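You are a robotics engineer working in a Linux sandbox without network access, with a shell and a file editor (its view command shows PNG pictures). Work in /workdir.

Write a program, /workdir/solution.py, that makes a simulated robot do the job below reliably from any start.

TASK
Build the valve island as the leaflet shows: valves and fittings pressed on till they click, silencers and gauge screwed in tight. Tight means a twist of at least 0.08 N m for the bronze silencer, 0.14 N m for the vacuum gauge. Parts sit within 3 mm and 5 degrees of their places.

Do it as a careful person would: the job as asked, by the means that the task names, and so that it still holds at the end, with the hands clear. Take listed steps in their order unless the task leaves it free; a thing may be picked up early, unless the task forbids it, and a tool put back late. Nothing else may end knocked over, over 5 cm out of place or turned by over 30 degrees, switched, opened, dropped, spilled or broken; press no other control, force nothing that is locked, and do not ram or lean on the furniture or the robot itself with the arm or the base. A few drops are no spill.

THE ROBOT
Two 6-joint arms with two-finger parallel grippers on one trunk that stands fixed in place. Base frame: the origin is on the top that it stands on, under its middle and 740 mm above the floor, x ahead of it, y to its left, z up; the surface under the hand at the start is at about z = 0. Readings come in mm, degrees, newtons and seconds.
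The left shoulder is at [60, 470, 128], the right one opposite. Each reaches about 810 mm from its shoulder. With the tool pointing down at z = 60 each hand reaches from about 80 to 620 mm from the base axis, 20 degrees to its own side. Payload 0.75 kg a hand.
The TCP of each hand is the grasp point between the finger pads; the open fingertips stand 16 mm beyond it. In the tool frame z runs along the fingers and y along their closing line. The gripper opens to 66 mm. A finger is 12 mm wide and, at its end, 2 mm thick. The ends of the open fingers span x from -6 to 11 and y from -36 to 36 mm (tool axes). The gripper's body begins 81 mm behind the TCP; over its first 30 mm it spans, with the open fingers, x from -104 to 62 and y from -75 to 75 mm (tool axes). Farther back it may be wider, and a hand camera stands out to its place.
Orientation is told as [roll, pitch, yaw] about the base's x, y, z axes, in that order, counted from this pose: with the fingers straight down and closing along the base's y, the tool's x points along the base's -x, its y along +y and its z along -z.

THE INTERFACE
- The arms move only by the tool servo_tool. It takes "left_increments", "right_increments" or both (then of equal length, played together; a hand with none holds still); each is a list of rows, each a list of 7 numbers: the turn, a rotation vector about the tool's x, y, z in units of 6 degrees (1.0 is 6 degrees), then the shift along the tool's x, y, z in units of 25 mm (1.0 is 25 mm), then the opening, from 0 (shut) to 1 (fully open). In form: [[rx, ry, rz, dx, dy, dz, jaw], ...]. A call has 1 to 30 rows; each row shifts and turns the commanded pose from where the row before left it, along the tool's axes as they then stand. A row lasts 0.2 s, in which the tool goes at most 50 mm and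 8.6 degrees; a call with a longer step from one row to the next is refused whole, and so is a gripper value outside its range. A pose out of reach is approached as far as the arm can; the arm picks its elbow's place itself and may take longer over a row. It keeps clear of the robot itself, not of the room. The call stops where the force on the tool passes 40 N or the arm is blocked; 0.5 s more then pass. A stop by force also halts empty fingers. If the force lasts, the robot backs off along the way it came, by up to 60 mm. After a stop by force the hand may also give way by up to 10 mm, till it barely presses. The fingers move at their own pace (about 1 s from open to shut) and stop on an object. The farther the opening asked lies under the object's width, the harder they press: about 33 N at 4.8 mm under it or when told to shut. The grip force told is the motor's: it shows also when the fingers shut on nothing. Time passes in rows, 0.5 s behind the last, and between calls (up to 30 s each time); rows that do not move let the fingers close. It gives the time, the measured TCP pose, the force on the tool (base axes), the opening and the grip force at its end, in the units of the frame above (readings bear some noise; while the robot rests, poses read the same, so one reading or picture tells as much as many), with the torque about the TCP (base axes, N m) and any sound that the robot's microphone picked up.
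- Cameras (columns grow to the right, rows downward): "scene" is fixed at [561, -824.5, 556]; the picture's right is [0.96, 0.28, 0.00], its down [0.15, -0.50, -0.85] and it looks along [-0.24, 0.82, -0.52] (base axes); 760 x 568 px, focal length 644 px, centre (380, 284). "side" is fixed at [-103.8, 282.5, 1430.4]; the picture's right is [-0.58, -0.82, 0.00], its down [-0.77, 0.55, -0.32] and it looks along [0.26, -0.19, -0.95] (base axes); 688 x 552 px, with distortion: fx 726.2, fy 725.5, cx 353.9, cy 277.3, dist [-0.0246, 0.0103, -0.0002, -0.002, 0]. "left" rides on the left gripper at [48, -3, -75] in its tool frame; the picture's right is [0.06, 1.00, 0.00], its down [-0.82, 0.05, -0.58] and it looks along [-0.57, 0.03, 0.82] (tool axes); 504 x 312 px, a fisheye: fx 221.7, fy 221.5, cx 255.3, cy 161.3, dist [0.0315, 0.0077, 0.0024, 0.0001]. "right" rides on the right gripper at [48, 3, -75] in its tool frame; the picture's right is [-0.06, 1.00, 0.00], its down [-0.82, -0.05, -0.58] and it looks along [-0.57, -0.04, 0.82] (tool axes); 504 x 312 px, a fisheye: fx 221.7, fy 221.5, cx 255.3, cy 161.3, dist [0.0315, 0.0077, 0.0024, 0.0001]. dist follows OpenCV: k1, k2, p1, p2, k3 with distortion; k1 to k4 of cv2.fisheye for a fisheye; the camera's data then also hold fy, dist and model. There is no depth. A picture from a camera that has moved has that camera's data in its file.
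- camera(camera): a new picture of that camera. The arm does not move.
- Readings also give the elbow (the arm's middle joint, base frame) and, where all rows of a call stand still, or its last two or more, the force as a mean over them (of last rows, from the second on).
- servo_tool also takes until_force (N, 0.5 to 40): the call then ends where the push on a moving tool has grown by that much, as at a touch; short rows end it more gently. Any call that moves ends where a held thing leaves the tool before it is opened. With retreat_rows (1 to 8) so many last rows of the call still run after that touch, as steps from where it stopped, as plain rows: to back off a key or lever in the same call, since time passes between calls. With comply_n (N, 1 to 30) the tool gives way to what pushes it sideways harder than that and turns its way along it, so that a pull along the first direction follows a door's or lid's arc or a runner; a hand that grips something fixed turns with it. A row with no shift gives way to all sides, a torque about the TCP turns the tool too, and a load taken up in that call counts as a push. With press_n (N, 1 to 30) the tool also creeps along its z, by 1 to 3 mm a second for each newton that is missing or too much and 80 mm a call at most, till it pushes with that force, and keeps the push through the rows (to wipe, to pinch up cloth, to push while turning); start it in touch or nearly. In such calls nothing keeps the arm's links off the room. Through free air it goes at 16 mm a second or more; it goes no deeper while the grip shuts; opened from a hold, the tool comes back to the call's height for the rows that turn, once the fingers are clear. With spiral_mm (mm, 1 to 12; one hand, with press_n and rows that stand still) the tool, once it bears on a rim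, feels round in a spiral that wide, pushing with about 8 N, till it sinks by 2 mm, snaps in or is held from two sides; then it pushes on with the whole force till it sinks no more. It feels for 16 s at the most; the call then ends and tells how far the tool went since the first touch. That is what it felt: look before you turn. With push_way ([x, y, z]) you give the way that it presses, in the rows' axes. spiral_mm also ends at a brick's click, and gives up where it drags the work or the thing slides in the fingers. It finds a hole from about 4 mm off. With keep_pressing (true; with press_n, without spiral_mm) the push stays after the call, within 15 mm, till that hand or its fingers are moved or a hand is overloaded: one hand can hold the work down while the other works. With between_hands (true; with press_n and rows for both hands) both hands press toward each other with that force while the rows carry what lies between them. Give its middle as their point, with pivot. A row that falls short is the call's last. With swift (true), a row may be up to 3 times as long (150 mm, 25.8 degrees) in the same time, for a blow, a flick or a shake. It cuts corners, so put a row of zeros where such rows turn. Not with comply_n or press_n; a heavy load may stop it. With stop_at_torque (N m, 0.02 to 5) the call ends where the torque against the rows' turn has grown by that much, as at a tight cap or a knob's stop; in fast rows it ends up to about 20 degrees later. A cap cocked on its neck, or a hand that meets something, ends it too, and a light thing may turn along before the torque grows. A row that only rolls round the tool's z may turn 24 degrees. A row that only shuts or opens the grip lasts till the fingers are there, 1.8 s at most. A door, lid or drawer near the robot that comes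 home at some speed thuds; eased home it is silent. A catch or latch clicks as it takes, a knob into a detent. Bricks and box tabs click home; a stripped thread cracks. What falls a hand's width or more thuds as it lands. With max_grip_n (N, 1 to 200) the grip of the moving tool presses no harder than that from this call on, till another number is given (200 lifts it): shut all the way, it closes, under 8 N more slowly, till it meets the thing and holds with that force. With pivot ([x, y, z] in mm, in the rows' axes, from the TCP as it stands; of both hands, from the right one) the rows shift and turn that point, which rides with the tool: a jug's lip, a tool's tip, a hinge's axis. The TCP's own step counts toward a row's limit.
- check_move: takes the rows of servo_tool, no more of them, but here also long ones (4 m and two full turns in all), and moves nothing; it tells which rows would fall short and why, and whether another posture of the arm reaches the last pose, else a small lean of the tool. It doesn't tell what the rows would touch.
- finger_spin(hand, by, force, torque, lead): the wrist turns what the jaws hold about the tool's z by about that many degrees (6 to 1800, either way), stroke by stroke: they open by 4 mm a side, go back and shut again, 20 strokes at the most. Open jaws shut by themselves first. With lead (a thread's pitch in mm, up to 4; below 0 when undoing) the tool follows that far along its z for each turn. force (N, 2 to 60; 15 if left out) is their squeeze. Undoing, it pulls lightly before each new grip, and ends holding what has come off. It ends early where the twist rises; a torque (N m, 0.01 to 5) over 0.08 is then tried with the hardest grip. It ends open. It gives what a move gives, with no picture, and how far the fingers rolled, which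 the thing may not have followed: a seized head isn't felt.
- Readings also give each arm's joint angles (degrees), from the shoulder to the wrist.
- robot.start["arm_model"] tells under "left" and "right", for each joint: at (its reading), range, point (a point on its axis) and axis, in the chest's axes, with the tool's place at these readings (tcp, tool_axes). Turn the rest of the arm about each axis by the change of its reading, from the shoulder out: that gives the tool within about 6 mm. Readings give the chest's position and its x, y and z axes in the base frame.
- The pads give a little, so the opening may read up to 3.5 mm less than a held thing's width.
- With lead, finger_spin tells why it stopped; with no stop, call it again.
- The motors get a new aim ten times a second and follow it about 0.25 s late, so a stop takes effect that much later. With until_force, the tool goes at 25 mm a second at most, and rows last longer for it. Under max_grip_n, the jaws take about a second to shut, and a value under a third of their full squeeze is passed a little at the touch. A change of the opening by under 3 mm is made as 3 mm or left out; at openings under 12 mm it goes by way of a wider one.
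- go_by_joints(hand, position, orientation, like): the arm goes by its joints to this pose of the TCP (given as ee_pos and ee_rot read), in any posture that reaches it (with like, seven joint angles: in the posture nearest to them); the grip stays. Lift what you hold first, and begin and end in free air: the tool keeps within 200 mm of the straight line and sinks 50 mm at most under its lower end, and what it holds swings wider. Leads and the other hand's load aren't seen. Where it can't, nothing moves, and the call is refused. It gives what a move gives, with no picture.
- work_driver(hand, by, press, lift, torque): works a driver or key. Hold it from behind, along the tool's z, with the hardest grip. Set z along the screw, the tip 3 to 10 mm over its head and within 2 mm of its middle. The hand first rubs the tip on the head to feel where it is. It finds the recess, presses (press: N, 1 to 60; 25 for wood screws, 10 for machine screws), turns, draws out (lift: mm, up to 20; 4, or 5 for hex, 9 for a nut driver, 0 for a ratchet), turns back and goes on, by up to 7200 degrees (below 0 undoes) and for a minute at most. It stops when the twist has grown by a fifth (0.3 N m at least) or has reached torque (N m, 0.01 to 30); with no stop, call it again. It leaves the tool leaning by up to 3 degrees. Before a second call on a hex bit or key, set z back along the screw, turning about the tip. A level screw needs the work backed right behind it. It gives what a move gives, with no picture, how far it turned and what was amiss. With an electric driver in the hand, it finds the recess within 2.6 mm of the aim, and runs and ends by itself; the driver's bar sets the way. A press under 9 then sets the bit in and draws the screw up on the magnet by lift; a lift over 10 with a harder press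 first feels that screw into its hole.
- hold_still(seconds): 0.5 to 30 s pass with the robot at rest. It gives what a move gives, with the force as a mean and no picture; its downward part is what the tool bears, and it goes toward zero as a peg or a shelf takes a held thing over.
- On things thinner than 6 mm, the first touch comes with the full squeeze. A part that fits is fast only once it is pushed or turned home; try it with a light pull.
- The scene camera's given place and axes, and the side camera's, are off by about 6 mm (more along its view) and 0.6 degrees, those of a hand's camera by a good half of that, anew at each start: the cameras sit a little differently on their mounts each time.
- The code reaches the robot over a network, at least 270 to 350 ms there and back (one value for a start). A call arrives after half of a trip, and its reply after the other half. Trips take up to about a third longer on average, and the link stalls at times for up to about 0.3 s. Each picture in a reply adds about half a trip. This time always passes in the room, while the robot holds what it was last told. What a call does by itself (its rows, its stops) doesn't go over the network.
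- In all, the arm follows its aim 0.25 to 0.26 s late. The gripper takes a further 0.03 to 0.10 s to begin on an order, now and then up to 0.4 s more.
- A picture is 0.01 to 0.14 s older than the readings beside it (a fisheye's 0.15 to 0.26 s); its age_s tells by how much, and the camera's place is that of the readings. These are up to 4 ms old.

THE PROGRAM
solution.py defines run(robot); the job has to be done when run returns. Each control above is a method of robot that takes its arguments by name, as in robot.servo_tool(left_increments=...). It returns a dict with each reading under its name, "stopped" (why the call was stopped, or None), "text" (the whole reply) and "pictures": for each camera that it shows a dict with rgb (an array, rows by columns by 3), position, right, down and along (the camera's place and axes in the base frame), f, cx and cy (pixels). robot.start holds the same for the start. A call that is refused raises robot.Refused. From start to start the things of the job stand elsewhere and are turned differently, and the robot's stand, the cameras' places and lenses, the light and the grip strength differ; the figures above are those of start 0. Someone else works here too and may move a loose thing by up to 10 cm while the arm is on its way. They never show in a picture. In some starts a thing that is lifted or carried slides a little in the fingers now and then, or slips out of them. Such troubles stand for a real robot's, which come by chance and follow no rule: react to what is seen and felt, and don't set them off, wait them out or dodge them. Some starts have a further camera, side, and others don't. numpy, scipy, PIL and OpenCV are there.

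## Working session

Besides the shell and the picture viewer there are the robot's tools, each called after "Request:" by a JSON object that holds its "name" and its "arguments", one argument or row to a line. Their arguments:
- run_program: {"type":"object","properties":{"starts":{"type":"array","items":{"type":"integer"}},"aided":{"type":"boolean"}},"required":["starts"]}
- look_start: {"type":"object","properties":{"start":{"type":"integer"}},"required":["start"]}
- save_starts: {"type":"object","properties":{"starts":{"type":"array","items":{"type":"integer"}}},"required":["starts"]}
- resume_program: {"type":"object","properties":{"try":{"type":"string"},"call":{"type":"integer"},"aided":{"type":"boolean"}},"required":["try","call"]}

Start 0 reads:
clock: 0.0
left_ee_pos: [296.7, 193.9, 284.3]
left_ee_rot: [0.6, 0.5, -0.1]
left_contact_force: [0.0, 0.5, 0.4]
left_torque: [0.02, 0.02, -0.01]
left_finger_gap: 65.9
left_grip_force: 0.1
left_joint angles: [49.4, 2.4, 0.0, 76.3, 0.0, 102.1, 49.3]
left_elbow: [107.1, 415.0, 425.0]
right_ee_pos: [343.0, -87.8, 222.7]
right_ee_rot: [-0.6, 0.5, 0.2]
right_contact_force: [0.1, -0.4, -0.1]
right_torque: [0.0, -0.01, 0.0]
right_finger_gap: 65.9
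right_grip_force: 0.0
right_joint angles: [53.5, 25.3, 0.0, 55.3, 0.0, 100.2, 53.3]
right_elbow: [167.9, -324.0, 373.9]
chest position: [-0.1, -0.1, 128.1]
chest axes: [[1.0, 0.0, 0.0], [0.0, 1.0, 0.0], [0.0, 0.0, 1.0]]
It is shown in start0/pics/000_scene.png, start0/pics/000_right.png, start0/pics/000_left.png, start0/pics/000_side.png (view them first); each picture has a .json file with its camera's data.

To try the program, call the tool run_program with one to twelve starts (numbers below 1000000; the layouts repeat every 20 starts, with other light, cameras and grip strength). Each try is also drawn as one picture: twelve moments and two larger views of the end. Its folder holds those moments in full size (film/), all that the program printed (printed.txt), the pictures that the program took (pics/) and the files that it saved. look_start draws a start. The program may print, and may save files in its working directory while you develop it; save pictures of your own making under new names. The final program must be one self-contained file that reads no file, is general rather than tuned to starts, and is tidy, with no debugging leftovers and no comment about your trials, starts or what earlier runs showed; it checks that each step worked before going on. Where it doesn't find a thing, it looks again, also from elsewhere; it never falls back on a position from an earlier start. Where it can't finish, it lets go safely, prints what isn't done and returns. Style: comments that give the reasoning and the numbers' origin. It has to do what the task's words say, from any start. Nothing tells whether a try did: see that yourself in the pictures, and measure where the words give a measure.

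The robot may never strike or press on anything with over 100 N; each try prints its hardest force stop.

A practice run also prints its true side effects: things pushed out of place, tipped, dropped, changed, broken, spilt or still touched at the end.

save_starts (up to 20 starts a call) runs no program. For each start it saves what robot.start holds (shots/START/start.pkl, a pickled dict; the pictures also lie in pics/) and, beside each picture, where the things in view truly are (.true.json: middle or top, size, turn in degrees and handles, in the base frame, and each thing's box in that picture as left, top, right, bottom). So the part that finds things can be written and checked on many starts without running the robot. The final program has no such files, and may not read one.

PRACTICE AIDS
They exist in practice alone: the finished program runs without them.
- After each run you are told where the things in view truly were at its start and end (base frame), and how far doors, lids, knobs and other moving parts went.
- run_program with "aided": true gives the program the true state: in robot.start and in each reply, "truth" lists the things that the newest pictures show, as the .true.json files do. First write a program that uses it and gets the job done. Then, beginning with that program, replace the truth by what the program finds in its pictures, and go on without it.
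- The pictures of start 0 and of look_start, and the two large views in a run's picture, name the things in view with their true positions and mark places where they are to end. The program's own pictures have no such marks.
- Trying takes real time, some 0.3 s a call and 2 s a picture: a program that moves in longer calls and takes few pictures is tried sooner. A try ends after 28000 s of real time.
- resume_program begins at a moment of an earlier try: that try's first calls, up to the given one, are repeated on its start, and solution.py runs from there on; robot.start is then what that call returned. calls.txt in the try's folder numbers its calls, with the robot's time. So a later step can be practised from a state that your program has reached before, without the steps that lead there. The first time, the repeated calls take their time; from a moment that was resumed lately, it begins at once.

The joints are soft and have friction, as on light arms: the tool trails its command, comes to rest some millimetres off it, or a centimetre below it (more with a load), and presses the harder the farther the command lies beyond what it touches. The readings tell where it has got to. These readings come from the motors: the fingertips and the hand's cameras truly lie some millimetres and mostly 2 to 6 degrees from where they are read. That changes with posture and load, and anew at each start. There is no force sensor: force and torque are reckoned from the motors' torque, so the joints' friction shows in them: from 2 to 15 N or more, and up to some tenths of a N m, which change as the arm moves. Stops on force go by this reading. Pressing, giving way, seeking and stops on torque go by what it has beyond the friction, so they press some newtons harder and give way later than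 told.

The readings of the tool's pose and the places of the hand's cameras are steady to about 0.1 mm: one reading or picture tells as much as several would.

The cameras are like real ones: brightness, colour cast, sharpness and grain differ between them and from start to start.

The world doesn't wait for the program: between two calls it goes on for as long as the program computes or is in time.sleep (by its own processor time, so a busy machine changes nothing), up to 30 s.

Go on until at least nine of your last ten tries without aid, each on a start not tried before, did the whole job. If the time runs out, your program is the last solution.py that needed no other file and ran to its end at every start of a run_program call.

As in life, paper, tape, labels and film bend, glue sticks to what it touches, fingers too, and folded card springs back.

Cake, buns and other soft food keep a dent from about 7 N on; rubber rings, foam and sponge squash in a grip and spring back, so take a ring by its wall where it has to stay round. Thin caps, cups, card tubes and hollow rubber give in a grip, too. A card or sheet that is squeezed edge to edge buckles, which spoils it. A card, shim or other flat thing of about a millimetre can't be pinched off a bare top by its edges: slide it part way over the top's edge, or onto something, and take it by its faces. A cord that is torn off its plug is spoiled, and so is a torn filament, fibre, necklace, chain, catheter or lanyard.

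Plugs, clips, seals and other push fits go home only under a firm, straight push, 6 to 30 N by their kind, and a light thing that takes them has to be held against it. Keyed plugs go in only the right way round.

```bash
cd /workdir; ls -laR . | head -50; for f in start0/pics/*.json; do echo $f; cat $f; echo; done; nproc; free -g; python3 -V; pip list 2>/dev/null
```

```text
.:
total 16
drwxr-xr-x  4 agent agent 4096 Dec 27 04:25 .
drwxr-xr-x 22 root  root  4096 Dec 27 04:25 ..
drwxr-xr-x  2 agent agent 4096 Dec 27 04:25 pics
drwxr-xr-x  3 agent agent 4096 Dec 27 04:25 start0

./pics:
total 8
drwxr-xr-x 2 agent agent 4096 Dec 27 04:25 .
drwxr-xr-x 4 agent agent 4096 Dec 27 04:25 ..

./start0:
total 12
drwxr-xr-x 3 agent agent 4096 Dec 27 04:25 .
drwxr-xr-x 4 agent agent 4096 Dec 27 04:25 ..
drwxr-xr-x 2 agent agent 4096 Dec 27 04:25 pics

./start0/pics:
total 1652
drwxr-xr-x 2 agent agent   4096 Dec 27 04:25 .
drwxr-xr-x 3 agent agent   4096 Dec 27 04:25 ..
-rw-r--r-- 1 agent agent    269 Jan  1  1970 000_left.json
-rw-r--r-- 1 agent agent 248904 Jan  1  1970 000_left.png
-rw-r--r-- 1 agent agent    272 Jan  1  1970 000_right.json
-rw-r--r-- 1 agent agent 217938 Jan  1  1970 000_right.png
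-rw-r--r-- 1 agent agent    194 Jan  1  1970 000_scene.json
-rw-r--r-- 1 agent agent 668636 Jan  1  1970 000_scene.png
-rw-r--r-- 1 agent agent    275 Jan  1  1970 000_side.json
-rw-r--r-- 1 agent agent 521550 Jan  1  1970 000_side.png
start0/pics/000_left.json
{"position": [248.6, 190.8, 359.2], "right": [-0.059, 0.9982, 0.0094], "down": [0.8214, 0.0432, 0.5687], "along": [0.5673, 0.0413, -0.8225], "f": 221.7, "cx": 255.3, "cy": 161.3, "fy": 221.5, "dist": [0.0315, 0.0077, 0.0024, 0.0001], "model": "fisheye", "age_s": 0.153}
start0/pics/000_right.json
{"position": [295.8, -84.5, 297.0], "right": [0.0569, 0.9983, -0.0128], "down": [0.8213, -0.0395, 0.5691], "along": [0.5676, -0.0428, -0.8222], "f": 221.7, "cx": 255.3, "cy": 161.3, "fy": 221.5, "dist": [0.0315, 0.0077, 0.0024, 0.0001], "model": "fisheye", "age_s": 0.205}
start0/pics/000_scene.json
{"position": [561.0, -824.5, 556.0], "right": [0.9591, 0.2829, 0.0], "down": [0.1483, -0.5026, -0.8517], "along": [-0.241, 0.8169, -0.5241], "f": 644.1, "cx": 380.0, "cy": 284.0, "age_s": 0.059}
start0/pics/000_side.json
{"position": [-103.8, 282.5, 1430.4], "right": [-0.577, -0.8168, 0.0], "down": [-0.7729, 0.546, -0.3233], "along": [0.2641, -0.1866, -0.9463], "f": 726.2, "cx": 353.9, "cy": 277.3, "fy": 725.5, "dist": [-0.0246, 0.0103, -0.0002, -0.002, 0], "model": "radial", "age_s": 0.075}
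2
               total        used        free      shared  buff/cache   available
Mem:               3           0           3           0           0           3
Swap:              0           0           0
Python 3.13.15
```

View /workdir/start0/pics/000_scene.png

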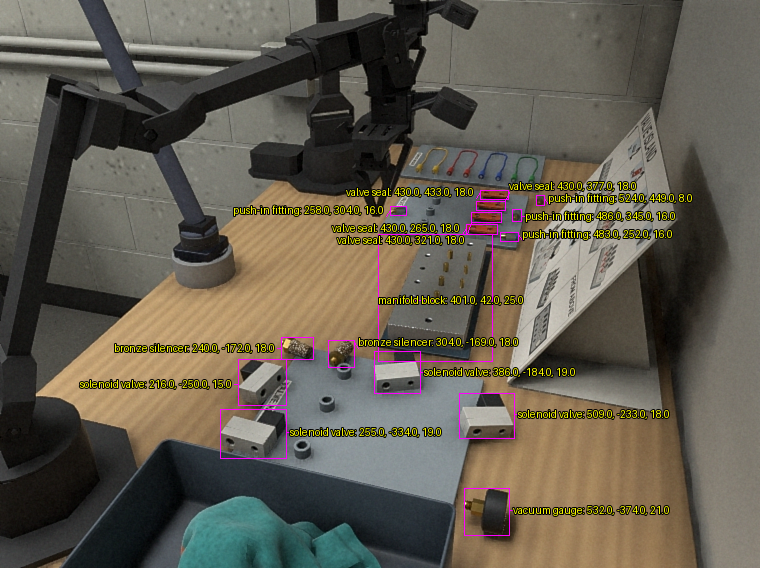

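View /workdir/start0/pics/000_right.png

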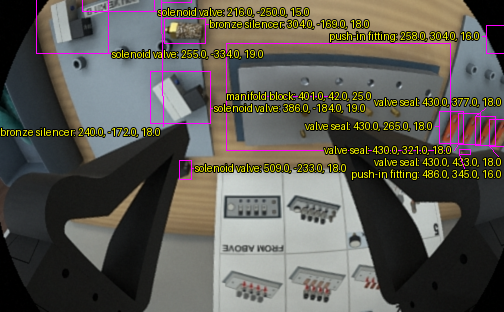

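View /workdir/start0/pics/000_left.png

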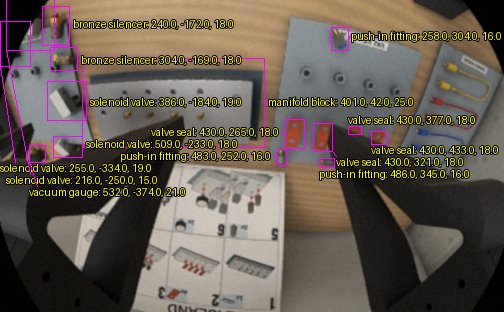

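View /workdir/start0/pics/000_side.png

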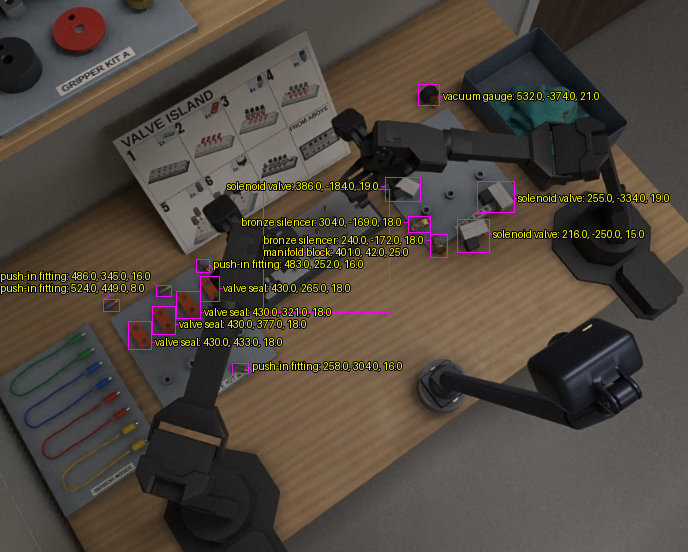

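Request:
{"name": "save_starts", "arguments": {
  "starts": [0,1,2,3,4,5,6,7,8,9,10,11,12,13,14,15,16,17,18,19]
}}

```text
shots/0: start.pkl, pics/000_scene.true.json, pics/000_right.true.json, pics/000_left.true.json, pics/000_side.true.json
shots/1: start.pkl, pics/000_scene.true.json, pics/000_right.true.json, pics/000_left.true.json, pics/000_side.true.json
shots/2: start.pkl, pics/000_scene.true.json, pics/000_right.true.json, pics/000_left.true.json, pics/000_side.true.json
shots/3: start.pkl, pics/000_scene.true.json, pics/000_right.true.json, pics/000_left.true.json, pics/000_side.true.json
shots/4: start.pkl, pics/000_scene.true.json, pics/000_right.true.json, pics/000_left.true.json, pics/000_side.true.json
shots/5: start.pkl, pics/000_scene.true.json, pics/000_right.true.json, pics/000_left.true.json, pics/000_side.true.json
shots/6: start.pkl, pics/000_scene.true.json, pics/000_right.true.json, pics/000_left.true.json, pics/000_side.true.json
shots/7: start.pkl, pics/000_scene.true.json, pics/000_right.true.json, pics/000_left.true.json, pics/000_side.true.json
shots/8: start.pkl, pics/000_scene.true.json, pics/000_right.true.json, pics/000_left.true.json, pics/000_side.true.json
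shots/9: start.pkl, pics/000_scene.true.json, pics/000_right.true.json, pics/000_left.true.json, pics/000_side.true.json
shots/10: start.pkl, pics/000_scene.true.json, pics/000_right.true.json, pics/000_left.true.json, pics/000_side.true.json
shots/11: start.pkl, pics/000_scene.true.json, pics/000_right.true.json, pics/000_left.true.json, pics/000_side.true.json
shots/12: start.pkl, pics/000_scene.true.json, pics/000_right.true.json, pics/000_left.true.json, pics/000_side.true.json
shots/13: start.pkl, pics/000_scene.true.json, pics/000_right.true.json, pics/000_left.true.json, pics/000_side.true.json
shots/14: start.pkl, pics/000_scene.true.json, pics/000_right.true.json, pics/000_left.true.json, pics/000_side.true.json
shots/15: start.pkl, pics/000_scene.true.json, pics/000_right.true.json, pics/000_left.true.json, pics/000_side.true.json
shots/16: start.pkl, pics/000_scene.true.json, pics/000_right.true.json, pics/000_left.true.json, pics/000_side.true.json
shots/17: start.pkl, pics/000_scene.true.json, pics/000_right.true.json, pics/000_left.true.json, pics/000_side.true.json
shots/18: start.pkl, pics/000_scene.true.json, pics/000_right.true.json, pics/000_left.true.json, pics/000_side.true.json
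shots/19: start.pkl, pics/000_scene.true.json, pics/000_right.true.json, pics/000_left.true.json, pics/000_side.true.json
```

```bash
cd /workdir; python3 -c "
import numpy, scipy, PIL, cv2
print(numpy.__version__, scipy.__version__, PIL.__version__, cv2.__version__)
"; python3 -c "import matplotlib" ; python3 -c "import torch"; python3 -c "import sklearn"; python3 -c "import numba"; which gcc g++ cc; lscpu | head -20
```

```text
2.3.5 1.16.1 12.3.0 4.12.0Traceback (most recent call last):
  File "<string>", line 1, in <module>
    import matplotlib
ModuleNotFoundError: No module named 'matplotlib'
Traceback (most recent call last):
  File "<string>", line 1, in <module>
    import torch
ModuleNotFoundError: No module named 'torch'
Traceback (most recent call last):
  File "<string>", line 1, in <module>
    import sklearn
ModuleNotFoundError: No module named 'sklearn'
Traceback (most recent call last):
  File "<string>", line 1, in <module>
    import numba
ModuleNotFoundError: No module named 'numba'
which: no gcc in (/usr/local/sbin:/usr/local/bin:/usr/sbin:/usr/bin:/sbin:/bin)
which: no g++ in (/usr/local/sbin:/usr/local/bin:/usr/sbin:/usr/bin:/sbin:/bin)
which: no cc in (/usr/local/sbin:/usr/local/bin:/usr/sbin:/usr/bin:/sbin:/bin)
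bash: lscpu: command not found
```

```bash
cd /workdir; ls shots/0 shots/0/pics; cat shots/0/pics/000_scene.true.json; python3 -c "
import pickle
s=pickle.load(open('shots/0/start.pkl','rb'))
for k,v in s.items():
    if k=='pictures':
        for c,p in v.items(): print(c,{a:(b if a!='rgb' else b.shape) for a,b in p.items()})
    else: print(k,repr(v))
"
```

```text
shots/0:
pics
start.pkl

shots/0/pics:
000_left.json
000_left.png
000_left.true.json
000_right.json
000_right.png
000_right.true.json
000_scene.json
000_scene.png
000_scene.true.json
000_side.json
000_side.png
000_side.true.json
{"time_s": 0.0, "things": [{"name": "manifold block", "centre": [401.0, 42.0, 25.0], "size": [320.0, 130.0, 50.0], "yaw": -88.0, "tilt": 0, "foot_top_z": [0.0, 50.0], "box": [378, 234, 492, 361]}, {"name": "valve seal", "centre": [430.0, 433.0, 18.0], "size": [24.0, 56.0, 4.0], "yaw": -90.0, "tilt": 0, "foot_top_z": [16.0, 20.0], "box": [480, 190, 508, 199]}, {"name": "valve seal", "centre": [430.0, 377.0, 18.0], "size": [24.0, 56.0, 4.0], "yaw": -90.0, "tilt": 0, "foot_top_z": [16.0, 20.0], "box": [476, 201, 505, 210]}, {"name": "valve seal", "centre": [430.0, 321.0, 18.0], "size": [24.0, 56.0, 4.0], "yaw": -90.0, "tilt": 0, "foot_top_z": [16.0, 20.0], "box": [471, 212, 501, 222]}, {"name": "valve seal", "centre": [430.0, 265.0, 18.0], "size": [24.0, 56.0, 4.0], "yaw": -90.0, "tilt": 0, "foot_top_z": [16.0, 20.0], "box": [466, 224, 497, 234]}, {"name": "solenoid valve", "centre": [386.0, -184.0, 19.0], "size": [22.0, 56.0, 54.0], "yaw": 108.0, "tilt": 90, "foot_top_z": [8.0, 30.0], "box": [374, 351, 420, 393]}, {"name": "push-in fitting", "centre": [524.0, 449.0, 8.0], "size": [16.0, 16.0, 31.0], "yaw": -91.0, "tilt": 90, "foot_top_z": [0.0, 16.0], "box": [536, 195, 544, 205]}, {"name":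 "solenoid valve", "centre": [509.0, -233.0, 18.0], "size": [22.0, 56.0, 54.0], "yaw": 0.0, "tilt": 85, "foot_top_z": [0.0, 35.0], "box": [459, 393, 514, 438]}, {"name": "push-in fitting", "centre": [483.0, 252.0, 16.0], "size": [16.0, 16.0, 31.0], "yaw": 174.0, "tilt": 90, "foot_top_z": [8.0, 24.0], "box": [500, 232, 518, 241]}, {"name": "solenoid valve", "centre": [255.0, -334.0, 19.0], "size": [22.0, 56.0, 54.0], "yaw": 99.0, "tilt": 90, "foot_top_z": [8.0, 30.0], "box": [220, 409, 286, 458]}, {"name": "push-in fitting", "centre": [486.0, 345.0, 16.0], "size": [16.0, 16.0, 31.0], "yaw": -112.0, "tilt": 90, "foot_top_z": [8.0, 24.0], "box": [512, 209, 521, 221]}, {"name": "solenoid valve", "centre": [216.0, -250.0, 15.0], "size": [22.0, 56.0, 54.0], "yaw": 180.0, "tilt": 99, "foot_top_z": [-1.0, 31.0], "box": [238, 359, 286, 405]}, {"name": "push-in fitting", "centre": [258.0, 304.0, 16.0], "size": [16.0, 16.0, 31.0], "yaw": -142.0, "tilt": 90, "foot_top_z": [8.0, 24.0], "box": [390, 206, 406, 215]}, {"name": "bronze silencer", "centre": [240.0, -172.0, 18.0], "size": [23.0, 20.0, 46.0], "yaw": 76.0, "tilt": 91, "foot_top_z": [5.0, 31.0], "box": [281, 337, 313, 359]}, {"name": "bronze silencer", "centre": [304.0, -169.0, 18.0], "size": [23.0, 20.0, 46.0], "yaw": 170.0, "tilt": 91, "foot_top_z": [7.0, 29.0], "box": [328, 340, 354, 367]}, {"name": "vacuum gauge", "centre": [532.0, -374.0, 21.0], "size": [42.0, 42.0, 42.0], "yaw": 90.0, "tilt": 90, "foot_top_z": [-4.0, 45.0], "box": [464, 488, 509, 535]}]}stopped None
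text 'clock: 0.0\nleft_ee_pos: [296.7, 193.9, 284.3]\nleft_ee_rot: [0.6, 0.5, -0.1]\nleft_contact_force: [0.0, 0.5, 0.4]\nleft_torque: [0.02, 0.02, -0.01]\nleft_finger_gap: 65.9\nleft_grip_force: 0.1\nleft_joint angles: [49.4, 2.4, 0.0, 76.3, 0.0, 102.1, 49.3]\nleft_elbow: [107.1, 415.0, 425.0]\nright_ee_pos: [343.0, -87.8, 222.7]\nright_ee_rot: [-0.6, 0.5, 0.2]\nright_contact_force: [0.1, -0.4, -0.1]\nright_torque: [0.0, -0.01, 0.0]\nright_finger_gap: 65.9\nright_grip_force: 0.0\nright_joint angles: [53.5, 25.3, 0.0, 55.3, 0.0, 100.2, 53.3]\nright_elbow: [167.9, -324.0, 373.9]\nchest position: [-0.1, -0.1, 128.1]\nchest axes: [[1.0, 0.0, 0.0], [0.0, 1.0, 0.0], [0.0, 0.0, 1.0]]'
clock 0.0
left_ee_pos [296.7, 193.9, 284.3]
left_ee_rot [0.6, 0.5, -0.1]
left_contact_force [0.0, 0.5, 0.4]
left_torque [0.02, 0.02, -0.01]
left_finger_gap 65.9
left_grip_force 0.1
left_joint angles [49.4, 2.4, 0.0, 76.3, 0.0, 102.1, 49.3]
left_elbow [107.1, 415.0, 425.0]
right_ee_pos [343.0, -87.8, 222.7]
right_ee_rot [-0.6, 0.5, 0.2]
right_contact_force [0.1, -0.4, -0.1]
right_torque [0.0, -0.01, 0.0]
right_finger_gap 65.9
right_grip_force 0.0
right_joint angles [53.5, 25.3, 0.0, 55.3, 0.0, 100.2, 53.3]
right_elbow [167.9, -324.0, 373.9]
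chest position [-0.1, -0.1, 128.1]
chest axes [[1.0, 0.0, 0.0], [0.0, 1.0, 0.0], [0.0, 0.0, 1.0]]
scene {'position': array([ 561. , -824.5,  556. ]), 'right': array([0.9591, 0.2829, 0.    ]), 'down': array([ 0.1483, -0.5026, -0.8517]), 'along': array([-0.241 ,  0.8169, -0.5241]), 'f': 644.1, 'cx': 380.0, 'cy': 284.0, 'age_s': 0.059, 'rgb': (568, 760, 3)}
right {'position': array([295.8, -84.5, 297. ]), 'right': array([ 0.0569,  0.9983, -0.0128]), 'down': array([ 0.8213, -0.0395,  0.5691]), 'along': array([ 0.5676, -0.0428, -0.8222]), 'f': 221.7, 'cx': 255.3, 'cy': 161.3, 'fy': 221.5, 'dist': array([0.0315, 0.0077, 0.0024, 0.0001]), 'model': 'fisheye', 'age_s': 0.205, 'rgb': (312, 504, 3)}
left {'position': array([248.6, 190.8, 359.2]), 'right': array([-0.059 ,  0.9982,  0.0094]), 'down': array([0.8214, 0.0432, 0.5687]), 'along': array([ 0.5673,  0.0413, -0.8225]), 'f': 221.7, 'cx': 255.3, 'cy': 161.3, 'fy': 221.5, 'dist': array([0.0315, 0.0077, 0.0024, 0.0001]), 'model': 'fisheye', 'age_s': 0.153, 'rgb': (312, 504, 3)}
side {'position': array([-103.8,  282.5, 1430.4]), 'right': array([-0.577 , -0.8168,  0.    ]), 'down': array([-0.7729,  0.546 , -0.3233]), 'along': array([ 0.2641, -0.1866, -0.9463]), 'f': 726.2, 'cx': 353.9, 'cy': 277.3, 'fy': 725.5, 'dist': array([-0.0246,  0.0103, -0.0002, -0.002 ,  0.    ]), 'model': 'radial', 'age_s': 0.075, 'rgb': (552, 688, 3)}
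arm_model {'left': {'at': [49.4, 2.44, 0.0, 76.26, 0.03, 102.1, 49.28], 'range': [[-175.0, 175.0], [-104.0, 70.0], [0.0, 0.0], [2.0, 178.0], [-175.0, 175.0], [-105.0, 126.0], [-175.0, 175.0]], 'point': [[60.0, 470.0, -48.0], [60.0, 470.0, 0.0], [60.0, 470.0, 0.0], [107.0, 415.1, 297.2], [234.7, 266.2, 336.4], [298.5, 191.8, 356.0], [297.5, 192.9, 251.3]], 'axis': [[0.0, 0.0, -1.0], [0.7592, 0.6508, 0.0], [0.0, 0.0, 0.0], [0.7592, 0.6508, 0.0], [-0.6382, 0.7445, -0.196], [0.7593, 0.6508, -0.0004], [0.0094, -0.0103, 0.9999]], 'slides': [False, False, False, False, False, False, False], 'tcp': [296.7, 193.9, 156.3], 'tool_axes': [[-1.0, 0.0013, 0.0086], [0.0014, 0.9999, 0.0103], [-0.0086, 0.0103, -0.9999]]}, 'right': {'at': [53.47, 25.3, 0.0, 55.35, 0.03, 100.17, 53.27], 'range': [[-175.0, 175.0], [-104.0, 70.0], [0.0, 0.0], [2.0, 178.0], [-175.0, 175.0], [-105.0, 126.0], [-175.0, 175.0]], 'point': [[60.0, -470.0, -48.0], [60.0, -470.0, 0.0], [60.0, -470.0, 0.0], [168.4, -323.7, 245.8], [285.8, -165.1, 278.3], [344.6, -85.9, 294.5], [343.6, -87.0, 189.8]], 'axis': [[0.0, 0.0, 1.0], [-0.8035, 0.5953, 0.0], [0.0, 0.0, 0.0], [-0.8035, 0.5953, 0.0], [0.5873, 0.7929, 0.1625], [-0.8036, 0.5952, 0.0006], [-0.009, -0.0111, -0.9999]], 'slides': [False, False, False, False, False, False, False], 'tcp': [342.9, -88.1, 94.8], 'tool_axes': [[-1.0, -0.0027, 0.0082], [-0.0028, 0.9999, -0.0111], [-0.0082, -0.0111, -0.9999]]}}
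```

View /workdir/shots/0/pics/000_scene.png

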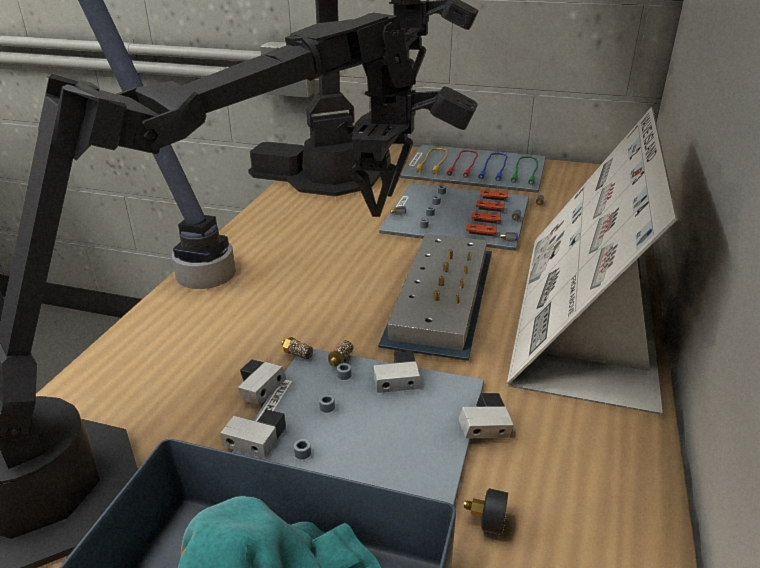

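View /workdir/shots/0/pics/000_side.png

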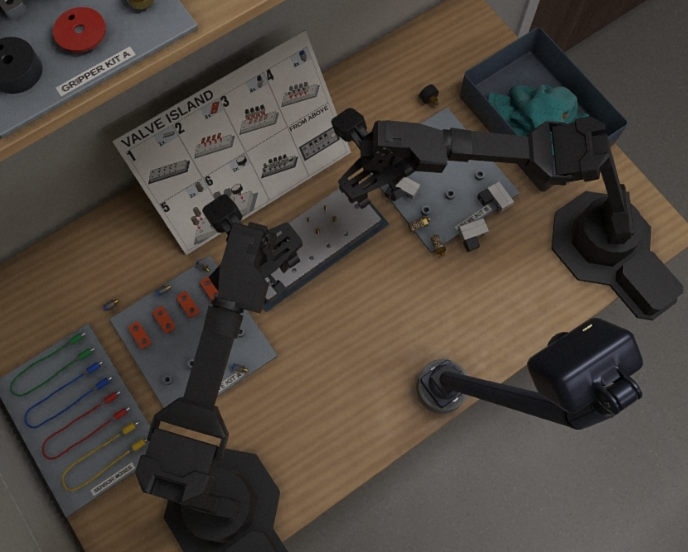

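```bash
cd /workdir; mkdir -p dev tmp; cat > dev/mont.py <<'E'
import cv2, numpy as np, sys
def mont(ims, cols, out, scale=1.0, labels=None):
    ims=[cv2.resize(i,None,fx=scale,fy=scale,interpolation=cv2.INTER_CUBIC if scale>1 else cv2.INTER_AREA) if scale!=1 else i.copy() for i in ims]
    h=max(i.shape[0] for i in ims); w=max(i.shape[1] for i in ims)
    rows=(len(ims)+cols-1)//cols
    M=np.zeros((rows*h,cols*w,3),np.uint8)
    for k,i in enumerate(ims):
        if i.ndim==2: i=cv2.cvtColor(i,cv2.COLOR_GRAY2BGR)
        if labels: cv2.putText(i,str(labels[k]),(4,16),cv2.FONT_HERSHEY_SIMPLEX,0.55,(0,255,255),1,cv2.LINE_AA)
        M[k//cols*h:k//cols*h+i.shape[0],k%cols*w:k%cols*w+i.shape[1]]=i
    cv2.imwrite(out,M)
E
python3 -c "
import sys; sys.path.insert(0,'dev')
from mont import *
for a in range(0,20,6):
    ids=list(range(a,min(a+6,20)))
    mont([cv2.imread(f'shots/{i}/pics/000_scene.png') for i in ids],3,f'tmp/sc{a}.png',0.8,ids)
import json,glob,pickle
for i in range(20):
    T={}
    print('== start',i, [f.split('_')[-1][:-4] for f in glob.glob(f'shots/{i}/pics/*.png')])
    s=pickle.load(open(f'shots/{i}/start.pkl','rb'))
    print(s['left_ee_pos'],s['right_ee_pos'],s['chest position'],s['scene']['position'] if 'scene' in s else s['pictures']['scene']['position'])
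    for f in glob.glob(f'shots/{i}/pics/*.true.json'):
        for t in json.load(open(f))['things']:
            T[(t['name'],tuple(t['centre']))]=t
    if i<3:
      for k in sorted(T): t=T[k]; print(t['name'],t['centre'],t['size'],t['yaw'],t['tilt'],t['foot_top_z'])
    else:
      print([ (t['centre'],t['yaw'],t['size']) for t in T.values() if t['name']=='manifold block'], len(T))
"
```

```text
== start 0 ['scene', 'left', 'right', 'side']
[296.7, 193.9, 284.3] [343.0, -87.8, 222.7] [-0.1, -0.1, 128.1] [ 561.  -824.5  556. ]
bronze silencer [240.0, -172.0, 18.0] [23.0, 20.0, 46.0] 76.0 91 [5.0, 31.0]
bronze silencer [304.0, -169.0, 18.0] [23.0, 20.0, 46.0] 170.0 91 [7.0, 29.0]
manifold block [401.0, 42.0, 25.0] [320.0, 130.0, 50.0] -88.0 0 [0.0, 50.0]
push-in fitting [258.0, 304.0, 16.0] [16.0, 16.0, 31.0] -142.0 90 [8.0, 24.0]
push-in fitting [483.0, 252.0, 16.0] [16.0, 16.0, 31.0] 174.0 90 [8.0, 24.0]
push-in fitting [486.0, 345.0, 16.0] [16.0, 16.0, 31.0] -112.0 90 [8.0, 24.0]
push-in fitting [524.0, 449.0, 8.0] [16.0, 16.0, 31.0] -91.0 90 [0.0, 16.0]
solenoid valve [216.0, -250.0, 15.0] [22.0, 56.0, 54.0] 180.0 99 [-1.0, 31.0]
solenoid valve [255.0, -334.0, 19.0] [22.0, 56.0, 54.0] 99.0 90 [8.0, 30.0]
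solenoid valve [386.0, -184.0, 19.0] [22.0, 56.0, 54.0] 108.0 90 [8.0, 30.0]
solenoid valve [509.0, -233.0, 18.0] [22.0, 56.0, 54.0] 0.0 85 [0.0, 35.0]
vacuum gauge [532.0, -374.0, 21.0] [42.0, 42.0, 42.0] 90.0 90 [-4.0, 45.0]
valve seal [430.0, 265.0, 18.0] [24.0, 56.0, 4.0] -90.0 0 [16.0, 20.0]
valve seal [430.0, 321.0, 18.0] [24.0, 56.0, 4.0] -90.0 0 [16.0, 20.0]
valve seal [430.0, 377.0, 18.0] [24.0, 56.0, 4.0] -90.0 0 [16.0, 20.0]
valve seal [430.0, 433.0, 18.0] [24.0, 56.0, 4.0] -90.0 0 [16.0, 20.0]
== start 1 ['scene', 'left', 'right', 'side']
[293.3, 198.4, 310.9] [347.6, -68.5, 222.4] [0.1, 0.0, 127.9] [-271.8 -710.1  499.6]
bronze silencer [214.0, -184.0, 10.0] [23.0, 20.0, 46.0] 166.0 91 [-6.0, 26.0]
bronze silencer [289.0, -214.0, 18.0] [23.0, 20.0, 46.0] -17.0 91 [7.0, 29.0]
manifold block [417.0, 74.0, 25.0] [320.0, 130.0, 50.0] -91.0 0 [0.0, 50.0]
push-in fitting [239.0, 319.0, 16.0] [16.0, 16.0, 31.0] 80.0 90 [6.0, 25.0]
push-in fitting [275.0, 422.0, 16.0] [16.0, 16.0, 31.0] 30.0 90 [6.0, 25.0]
push-in fitting [278.0, 488.0, 16.0] [16.0, 16.0, 31.0] 9.0 90 [6.0, 25.0]
push-in fitting [354.0, 333.0, 16.0] [16.0, 16.0, 31.0] -163.0 90 [8.0, 25.0]
solenoid valve [240.0, -346.0, 19.0] [22.0, 56.0, 54.0] -90.0 76 [0.0, 38.0]
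solenoid valve [487.0, -238.0, 19.0] [22.0, 56.0, 54.0] 62.0 90 [8.0, 30.0]
solenoid valve [492.0, -167.0, 19.0] [22.0, 56.0, 54.0] 2.0 90 [8.0, 30.0]
solenoid valve [532.0, -348.0, 14.0] [22.0, 56.0, 54.0] -17.0 97 [-3.0, 31.0]
vacuum gauge [417.0, -322.0, 29.0] [42.0, 42.0, 42.0] 1.0 0 [8.0, 50.0]
valve seal [414.0, 491.0, 18.0] [24.0, 56.0, 4.0] -87.0 0 [16.0, 20.0]
valve seal [418.0, 435.0, 18.0] [24.0, 56.0, 4.0] -87.0 0 [16.0, 20.0]
valve seal [421.0, 379.0, 18.0] [24.0, 56.0, 4.0] -87.0 0 [16.0, 20.0]
valve seal [425.0, 323.0, 18.0] [24.0, 56.0, 4.0] -87.0 0 [16.0, 20.0]
== start 2 ['scene', 'left', 'right', 'side']
[345.2, 236.6, 246.3] [346.3, -75.0, 222.2] [-0.1, -0.0, 128.1] [  40.5 -874.8  401.2]
bronze silencer [226.0, -433.0, 10.0] [23.0, 20.0, 46.0] 12.0 91 [-6.0, 26.0]
bronze silencer [331.0, -455.0, 10.0] [23.0, 20.0, 46.0] -86.0 92 [-1.0, 22.0]
manifold block [359.0, -10.0, 25.0] [320.0, 130.0, 50.0] -79.0 0 [0.0, 50.0]
push-in fitting [225.0, 144.0, 8.0] [16.0, 16.0, 31.0] 157.0 90 [0.0, 16.0]
push-in fitting [289.0, 449.0, 8.0] [16.0, 16.0, 31.0] -69.0 90 [0.0, 16.0]
push-in fitting [347.0, 391.0, 16.0] [16.0, 16.0, 31.0] -64.0 90 [8.0, 24.0]
push-in fitting [542.0, 329.0, 8.0] [16.0, 16.0, 31.0] 153.0 90 [-2.0, 18.0]
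solenoid valve [244.0, -316.0, 19.0] [22.0, 56.0, 54.0] 125.0 90 [8.0, 30.0]
solenoid valve [363.0, -365.0, 19.0] [22.0, 56.0, 54.0] -101.0 90 [8.0, 30.0]
solenoid valve [392.0, -239.0, 19.0] [22.0, 56.0, 54.0] -169.0 90 [8.0, 30.0]
solenoid valve [537.0, -341.0, 11.0] [22.0, 56.0, 54.0] -106.0 90 [0.0, 22.0]
vacuum gauge [274.0, -368.0, 29.0] [42.0, 42.0, 42.0] -100.0 0 [8.0, 50.0]
valve seal [430.0, 215.0, 18.0] [24.0, 56.0, 4.0] -90.0 0 [16.0, 20.0]
valve seal [430.0, 271.0, 18.0] [24.0, 56.0, 4.0] -90.0 0 [16.0, 20.0]
valve seal [430.0, 327.0, 18.0] [24.0, 56.0, 4.0] -90.0 0 [16.0, 20.0]
valve seal [430.0, 383.0, 18.0] [24.0, 56.0, 4.0] -90.0 0 [16.0, 20.0]
== start 3 ['scene', 'left', 'right', 'side']
[370.9, 193.6, 223.7] [323.9, -142.1, 223.3] [-0.1, 0.0, 127.9] [-352.3 -672.5  552.8]
[([367.0, -7.0, 25.0], -84.0, [320.0, 130.0, 50.0])] 16
== start 4 ['scene', 'left', 'right', 'side']
[318.4, 155.9, 259.1] [269.2, -108.4, 279.4] [0.1, 0.1, 128.1] [  90.1 -883.5  483.2]
[([403.0, -11.0, 25.0], -90.0, [320.0, 130.0, 50.0])] 16
== start 5 ['scene', 'left', 'right', 'side']
[319.2, 154.6, 253.4] [325.6, -138.7, 224.1] [-0.1, -0.1, 127.9] [ 488.  -869.4  540.6]
[([390.0, -12.0, 25.0], -90.0, [320.0, 130.0, 50.0])] 16
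== start 6 ['scene', 'left', 'right', 'side']
[355.2, 221.0, 225.0] [282.8, -64.9, 278.8] [-0.1, -0.1, 128.0] [ 247.1 -933.   421.4]
[([401.0, -15.0, 25.0], -91.0, [320.0, 130.0, 50.0])] 16
== start 7 ['scene', 'left', 'right', 'side']
[286.1, 209.3, 309.6] [347.9, -66.7, 222.3] [-0.1, 0.0, 128.0] [ 141.2 -761.6  412.7]
[([390.0, 88.0, 25.0], -90.0, [320.0, 130.0, 50.0])] 16
== start 8 ['scene', 'left', 'right', 'side']
[298.4, 294.2, 306.8] [289.9, -6.9, 222.6] [0.0, 0.1, 128.1] [ 627.6 -782.8  581.7]
[([390.0, 48.0, 25.0], -95.0, [320.0, 130.0, 50.0])] 16
== start 9 ['scene', 'left', 'right', 'side']
[284.5, 211.2, 306.2] [289.5, -19.8, 222.4] [0.3, -0.1, 128.2] [  441.1 -1587.1   667.5]
[([368.0, 100.0, 25.0], -89.0, [320.0, 130.0, 50.0])] 16
== start 10 ['scene', 'left', 'right', 'side']
[295.0, 197.5, 283.8] [346.5, -73.5, 222.4] [0.0, -0.1, 128.0] [ 477.  -845.2  539.8]
[([376.0, 35.0, 25.0], -81.0, [320.0, 130.0, 50.0])] 16
== start 11 ['scene', 'left', 'right', 'side']
[322.0, 148.9, 265.5] [334.8, -114.5, 223.3] [0.1, -0.1, 128.0] [ 549.2 -913.7  365. ]
[([404.0, -3.0, 25.0], -85.0, [320.0, 130.0, 50.0])] 16
== start 12 ['scene', 'left', 'right', 'side']
[320.6, 151.6, 278.7] [329.5, -129.3, 249.2] [-0.1, -0.1, 128.1] [-6.000e-01 -8.904e+02  5.288e+02]
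[([395.0, -56.0, 25.0], -83.0, [320.0, 130.0, 50.0])] 16
== start 13 ['scene', 'left', 'right', 'side']
[368.5, 197.8, 224.3] [328.5, -132.3, 223.2] [0.1, -0.0, 127.8] [ -46.4 -867.4  522.8]
[([410.0, -23.0, 25.0], -89.0, [320.0, 130.0, 50.0])] 16
== start 14 ['scene', 'left', 'right', 'side']
[362.5, 209.5, 223.8] [345.0, -80.1, 223.2] [0.1, 0.0, 128.0] [ 583.7 -844.3  536.7]
[([358.0, 32.0, 25.0], -82.0, [320.0, 130.0, 50.0])] 16
== start 15 ['scene', 'left', 'right', 'side']
[323.8, 144.1, 224.1] [327.6, -133.9, 223.1] [0.1, 0.0, 127.9] [ 151.8 -936.2  437.5]
[([412.0, -75.0, 25.0], -88.0, [320.0, 130.0, 50.0])] 16
== start 16 ['scene', 'left', 'right', 'side']
[327.2, 136.7, 223.5] [301.9, -185.1, 298.1] [0.0, -0.1, 127.8] [ -348.7 -1115.1   573.5]
[([399.0, -49.0, 25.0], -91.0, [320.0, 130.0, 50.0])] 16
== start 17 ['scene', 'left', 'right', 'side']
[343.2, 240.1, 267.4] [289.2, -16.1, 222.4] [0.1, 0.0, 128.0] [ 179.4 -783.6  529.3]
[([368.0, 95.0, 25.0], -95.0, [320.0, 130.0, 50.0])] 16
== start 18 ['scene', 'left', 'right', 'side']
[269.4, 108.1, 284.3] [318.9, -154.6, 223.7] [0.0, -0.1, 128.1] [ 103.3 -957.   331. ]
[([396.0, -55.0, 25.0], -89.0, [320.0, 130.0, 50.0])] 16
== start 19 ['scene', 'left', 'right', 'side']
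[319.1, 153.5, 224.1] [269.1, -107.4, 276.2] [0.1, 0.0, 127.8] [ 457.2 -896.7  468. ]
[([363.0, 44.0, 25.0], -85.0, [320.0, 130.0, 50.0])] 16
```

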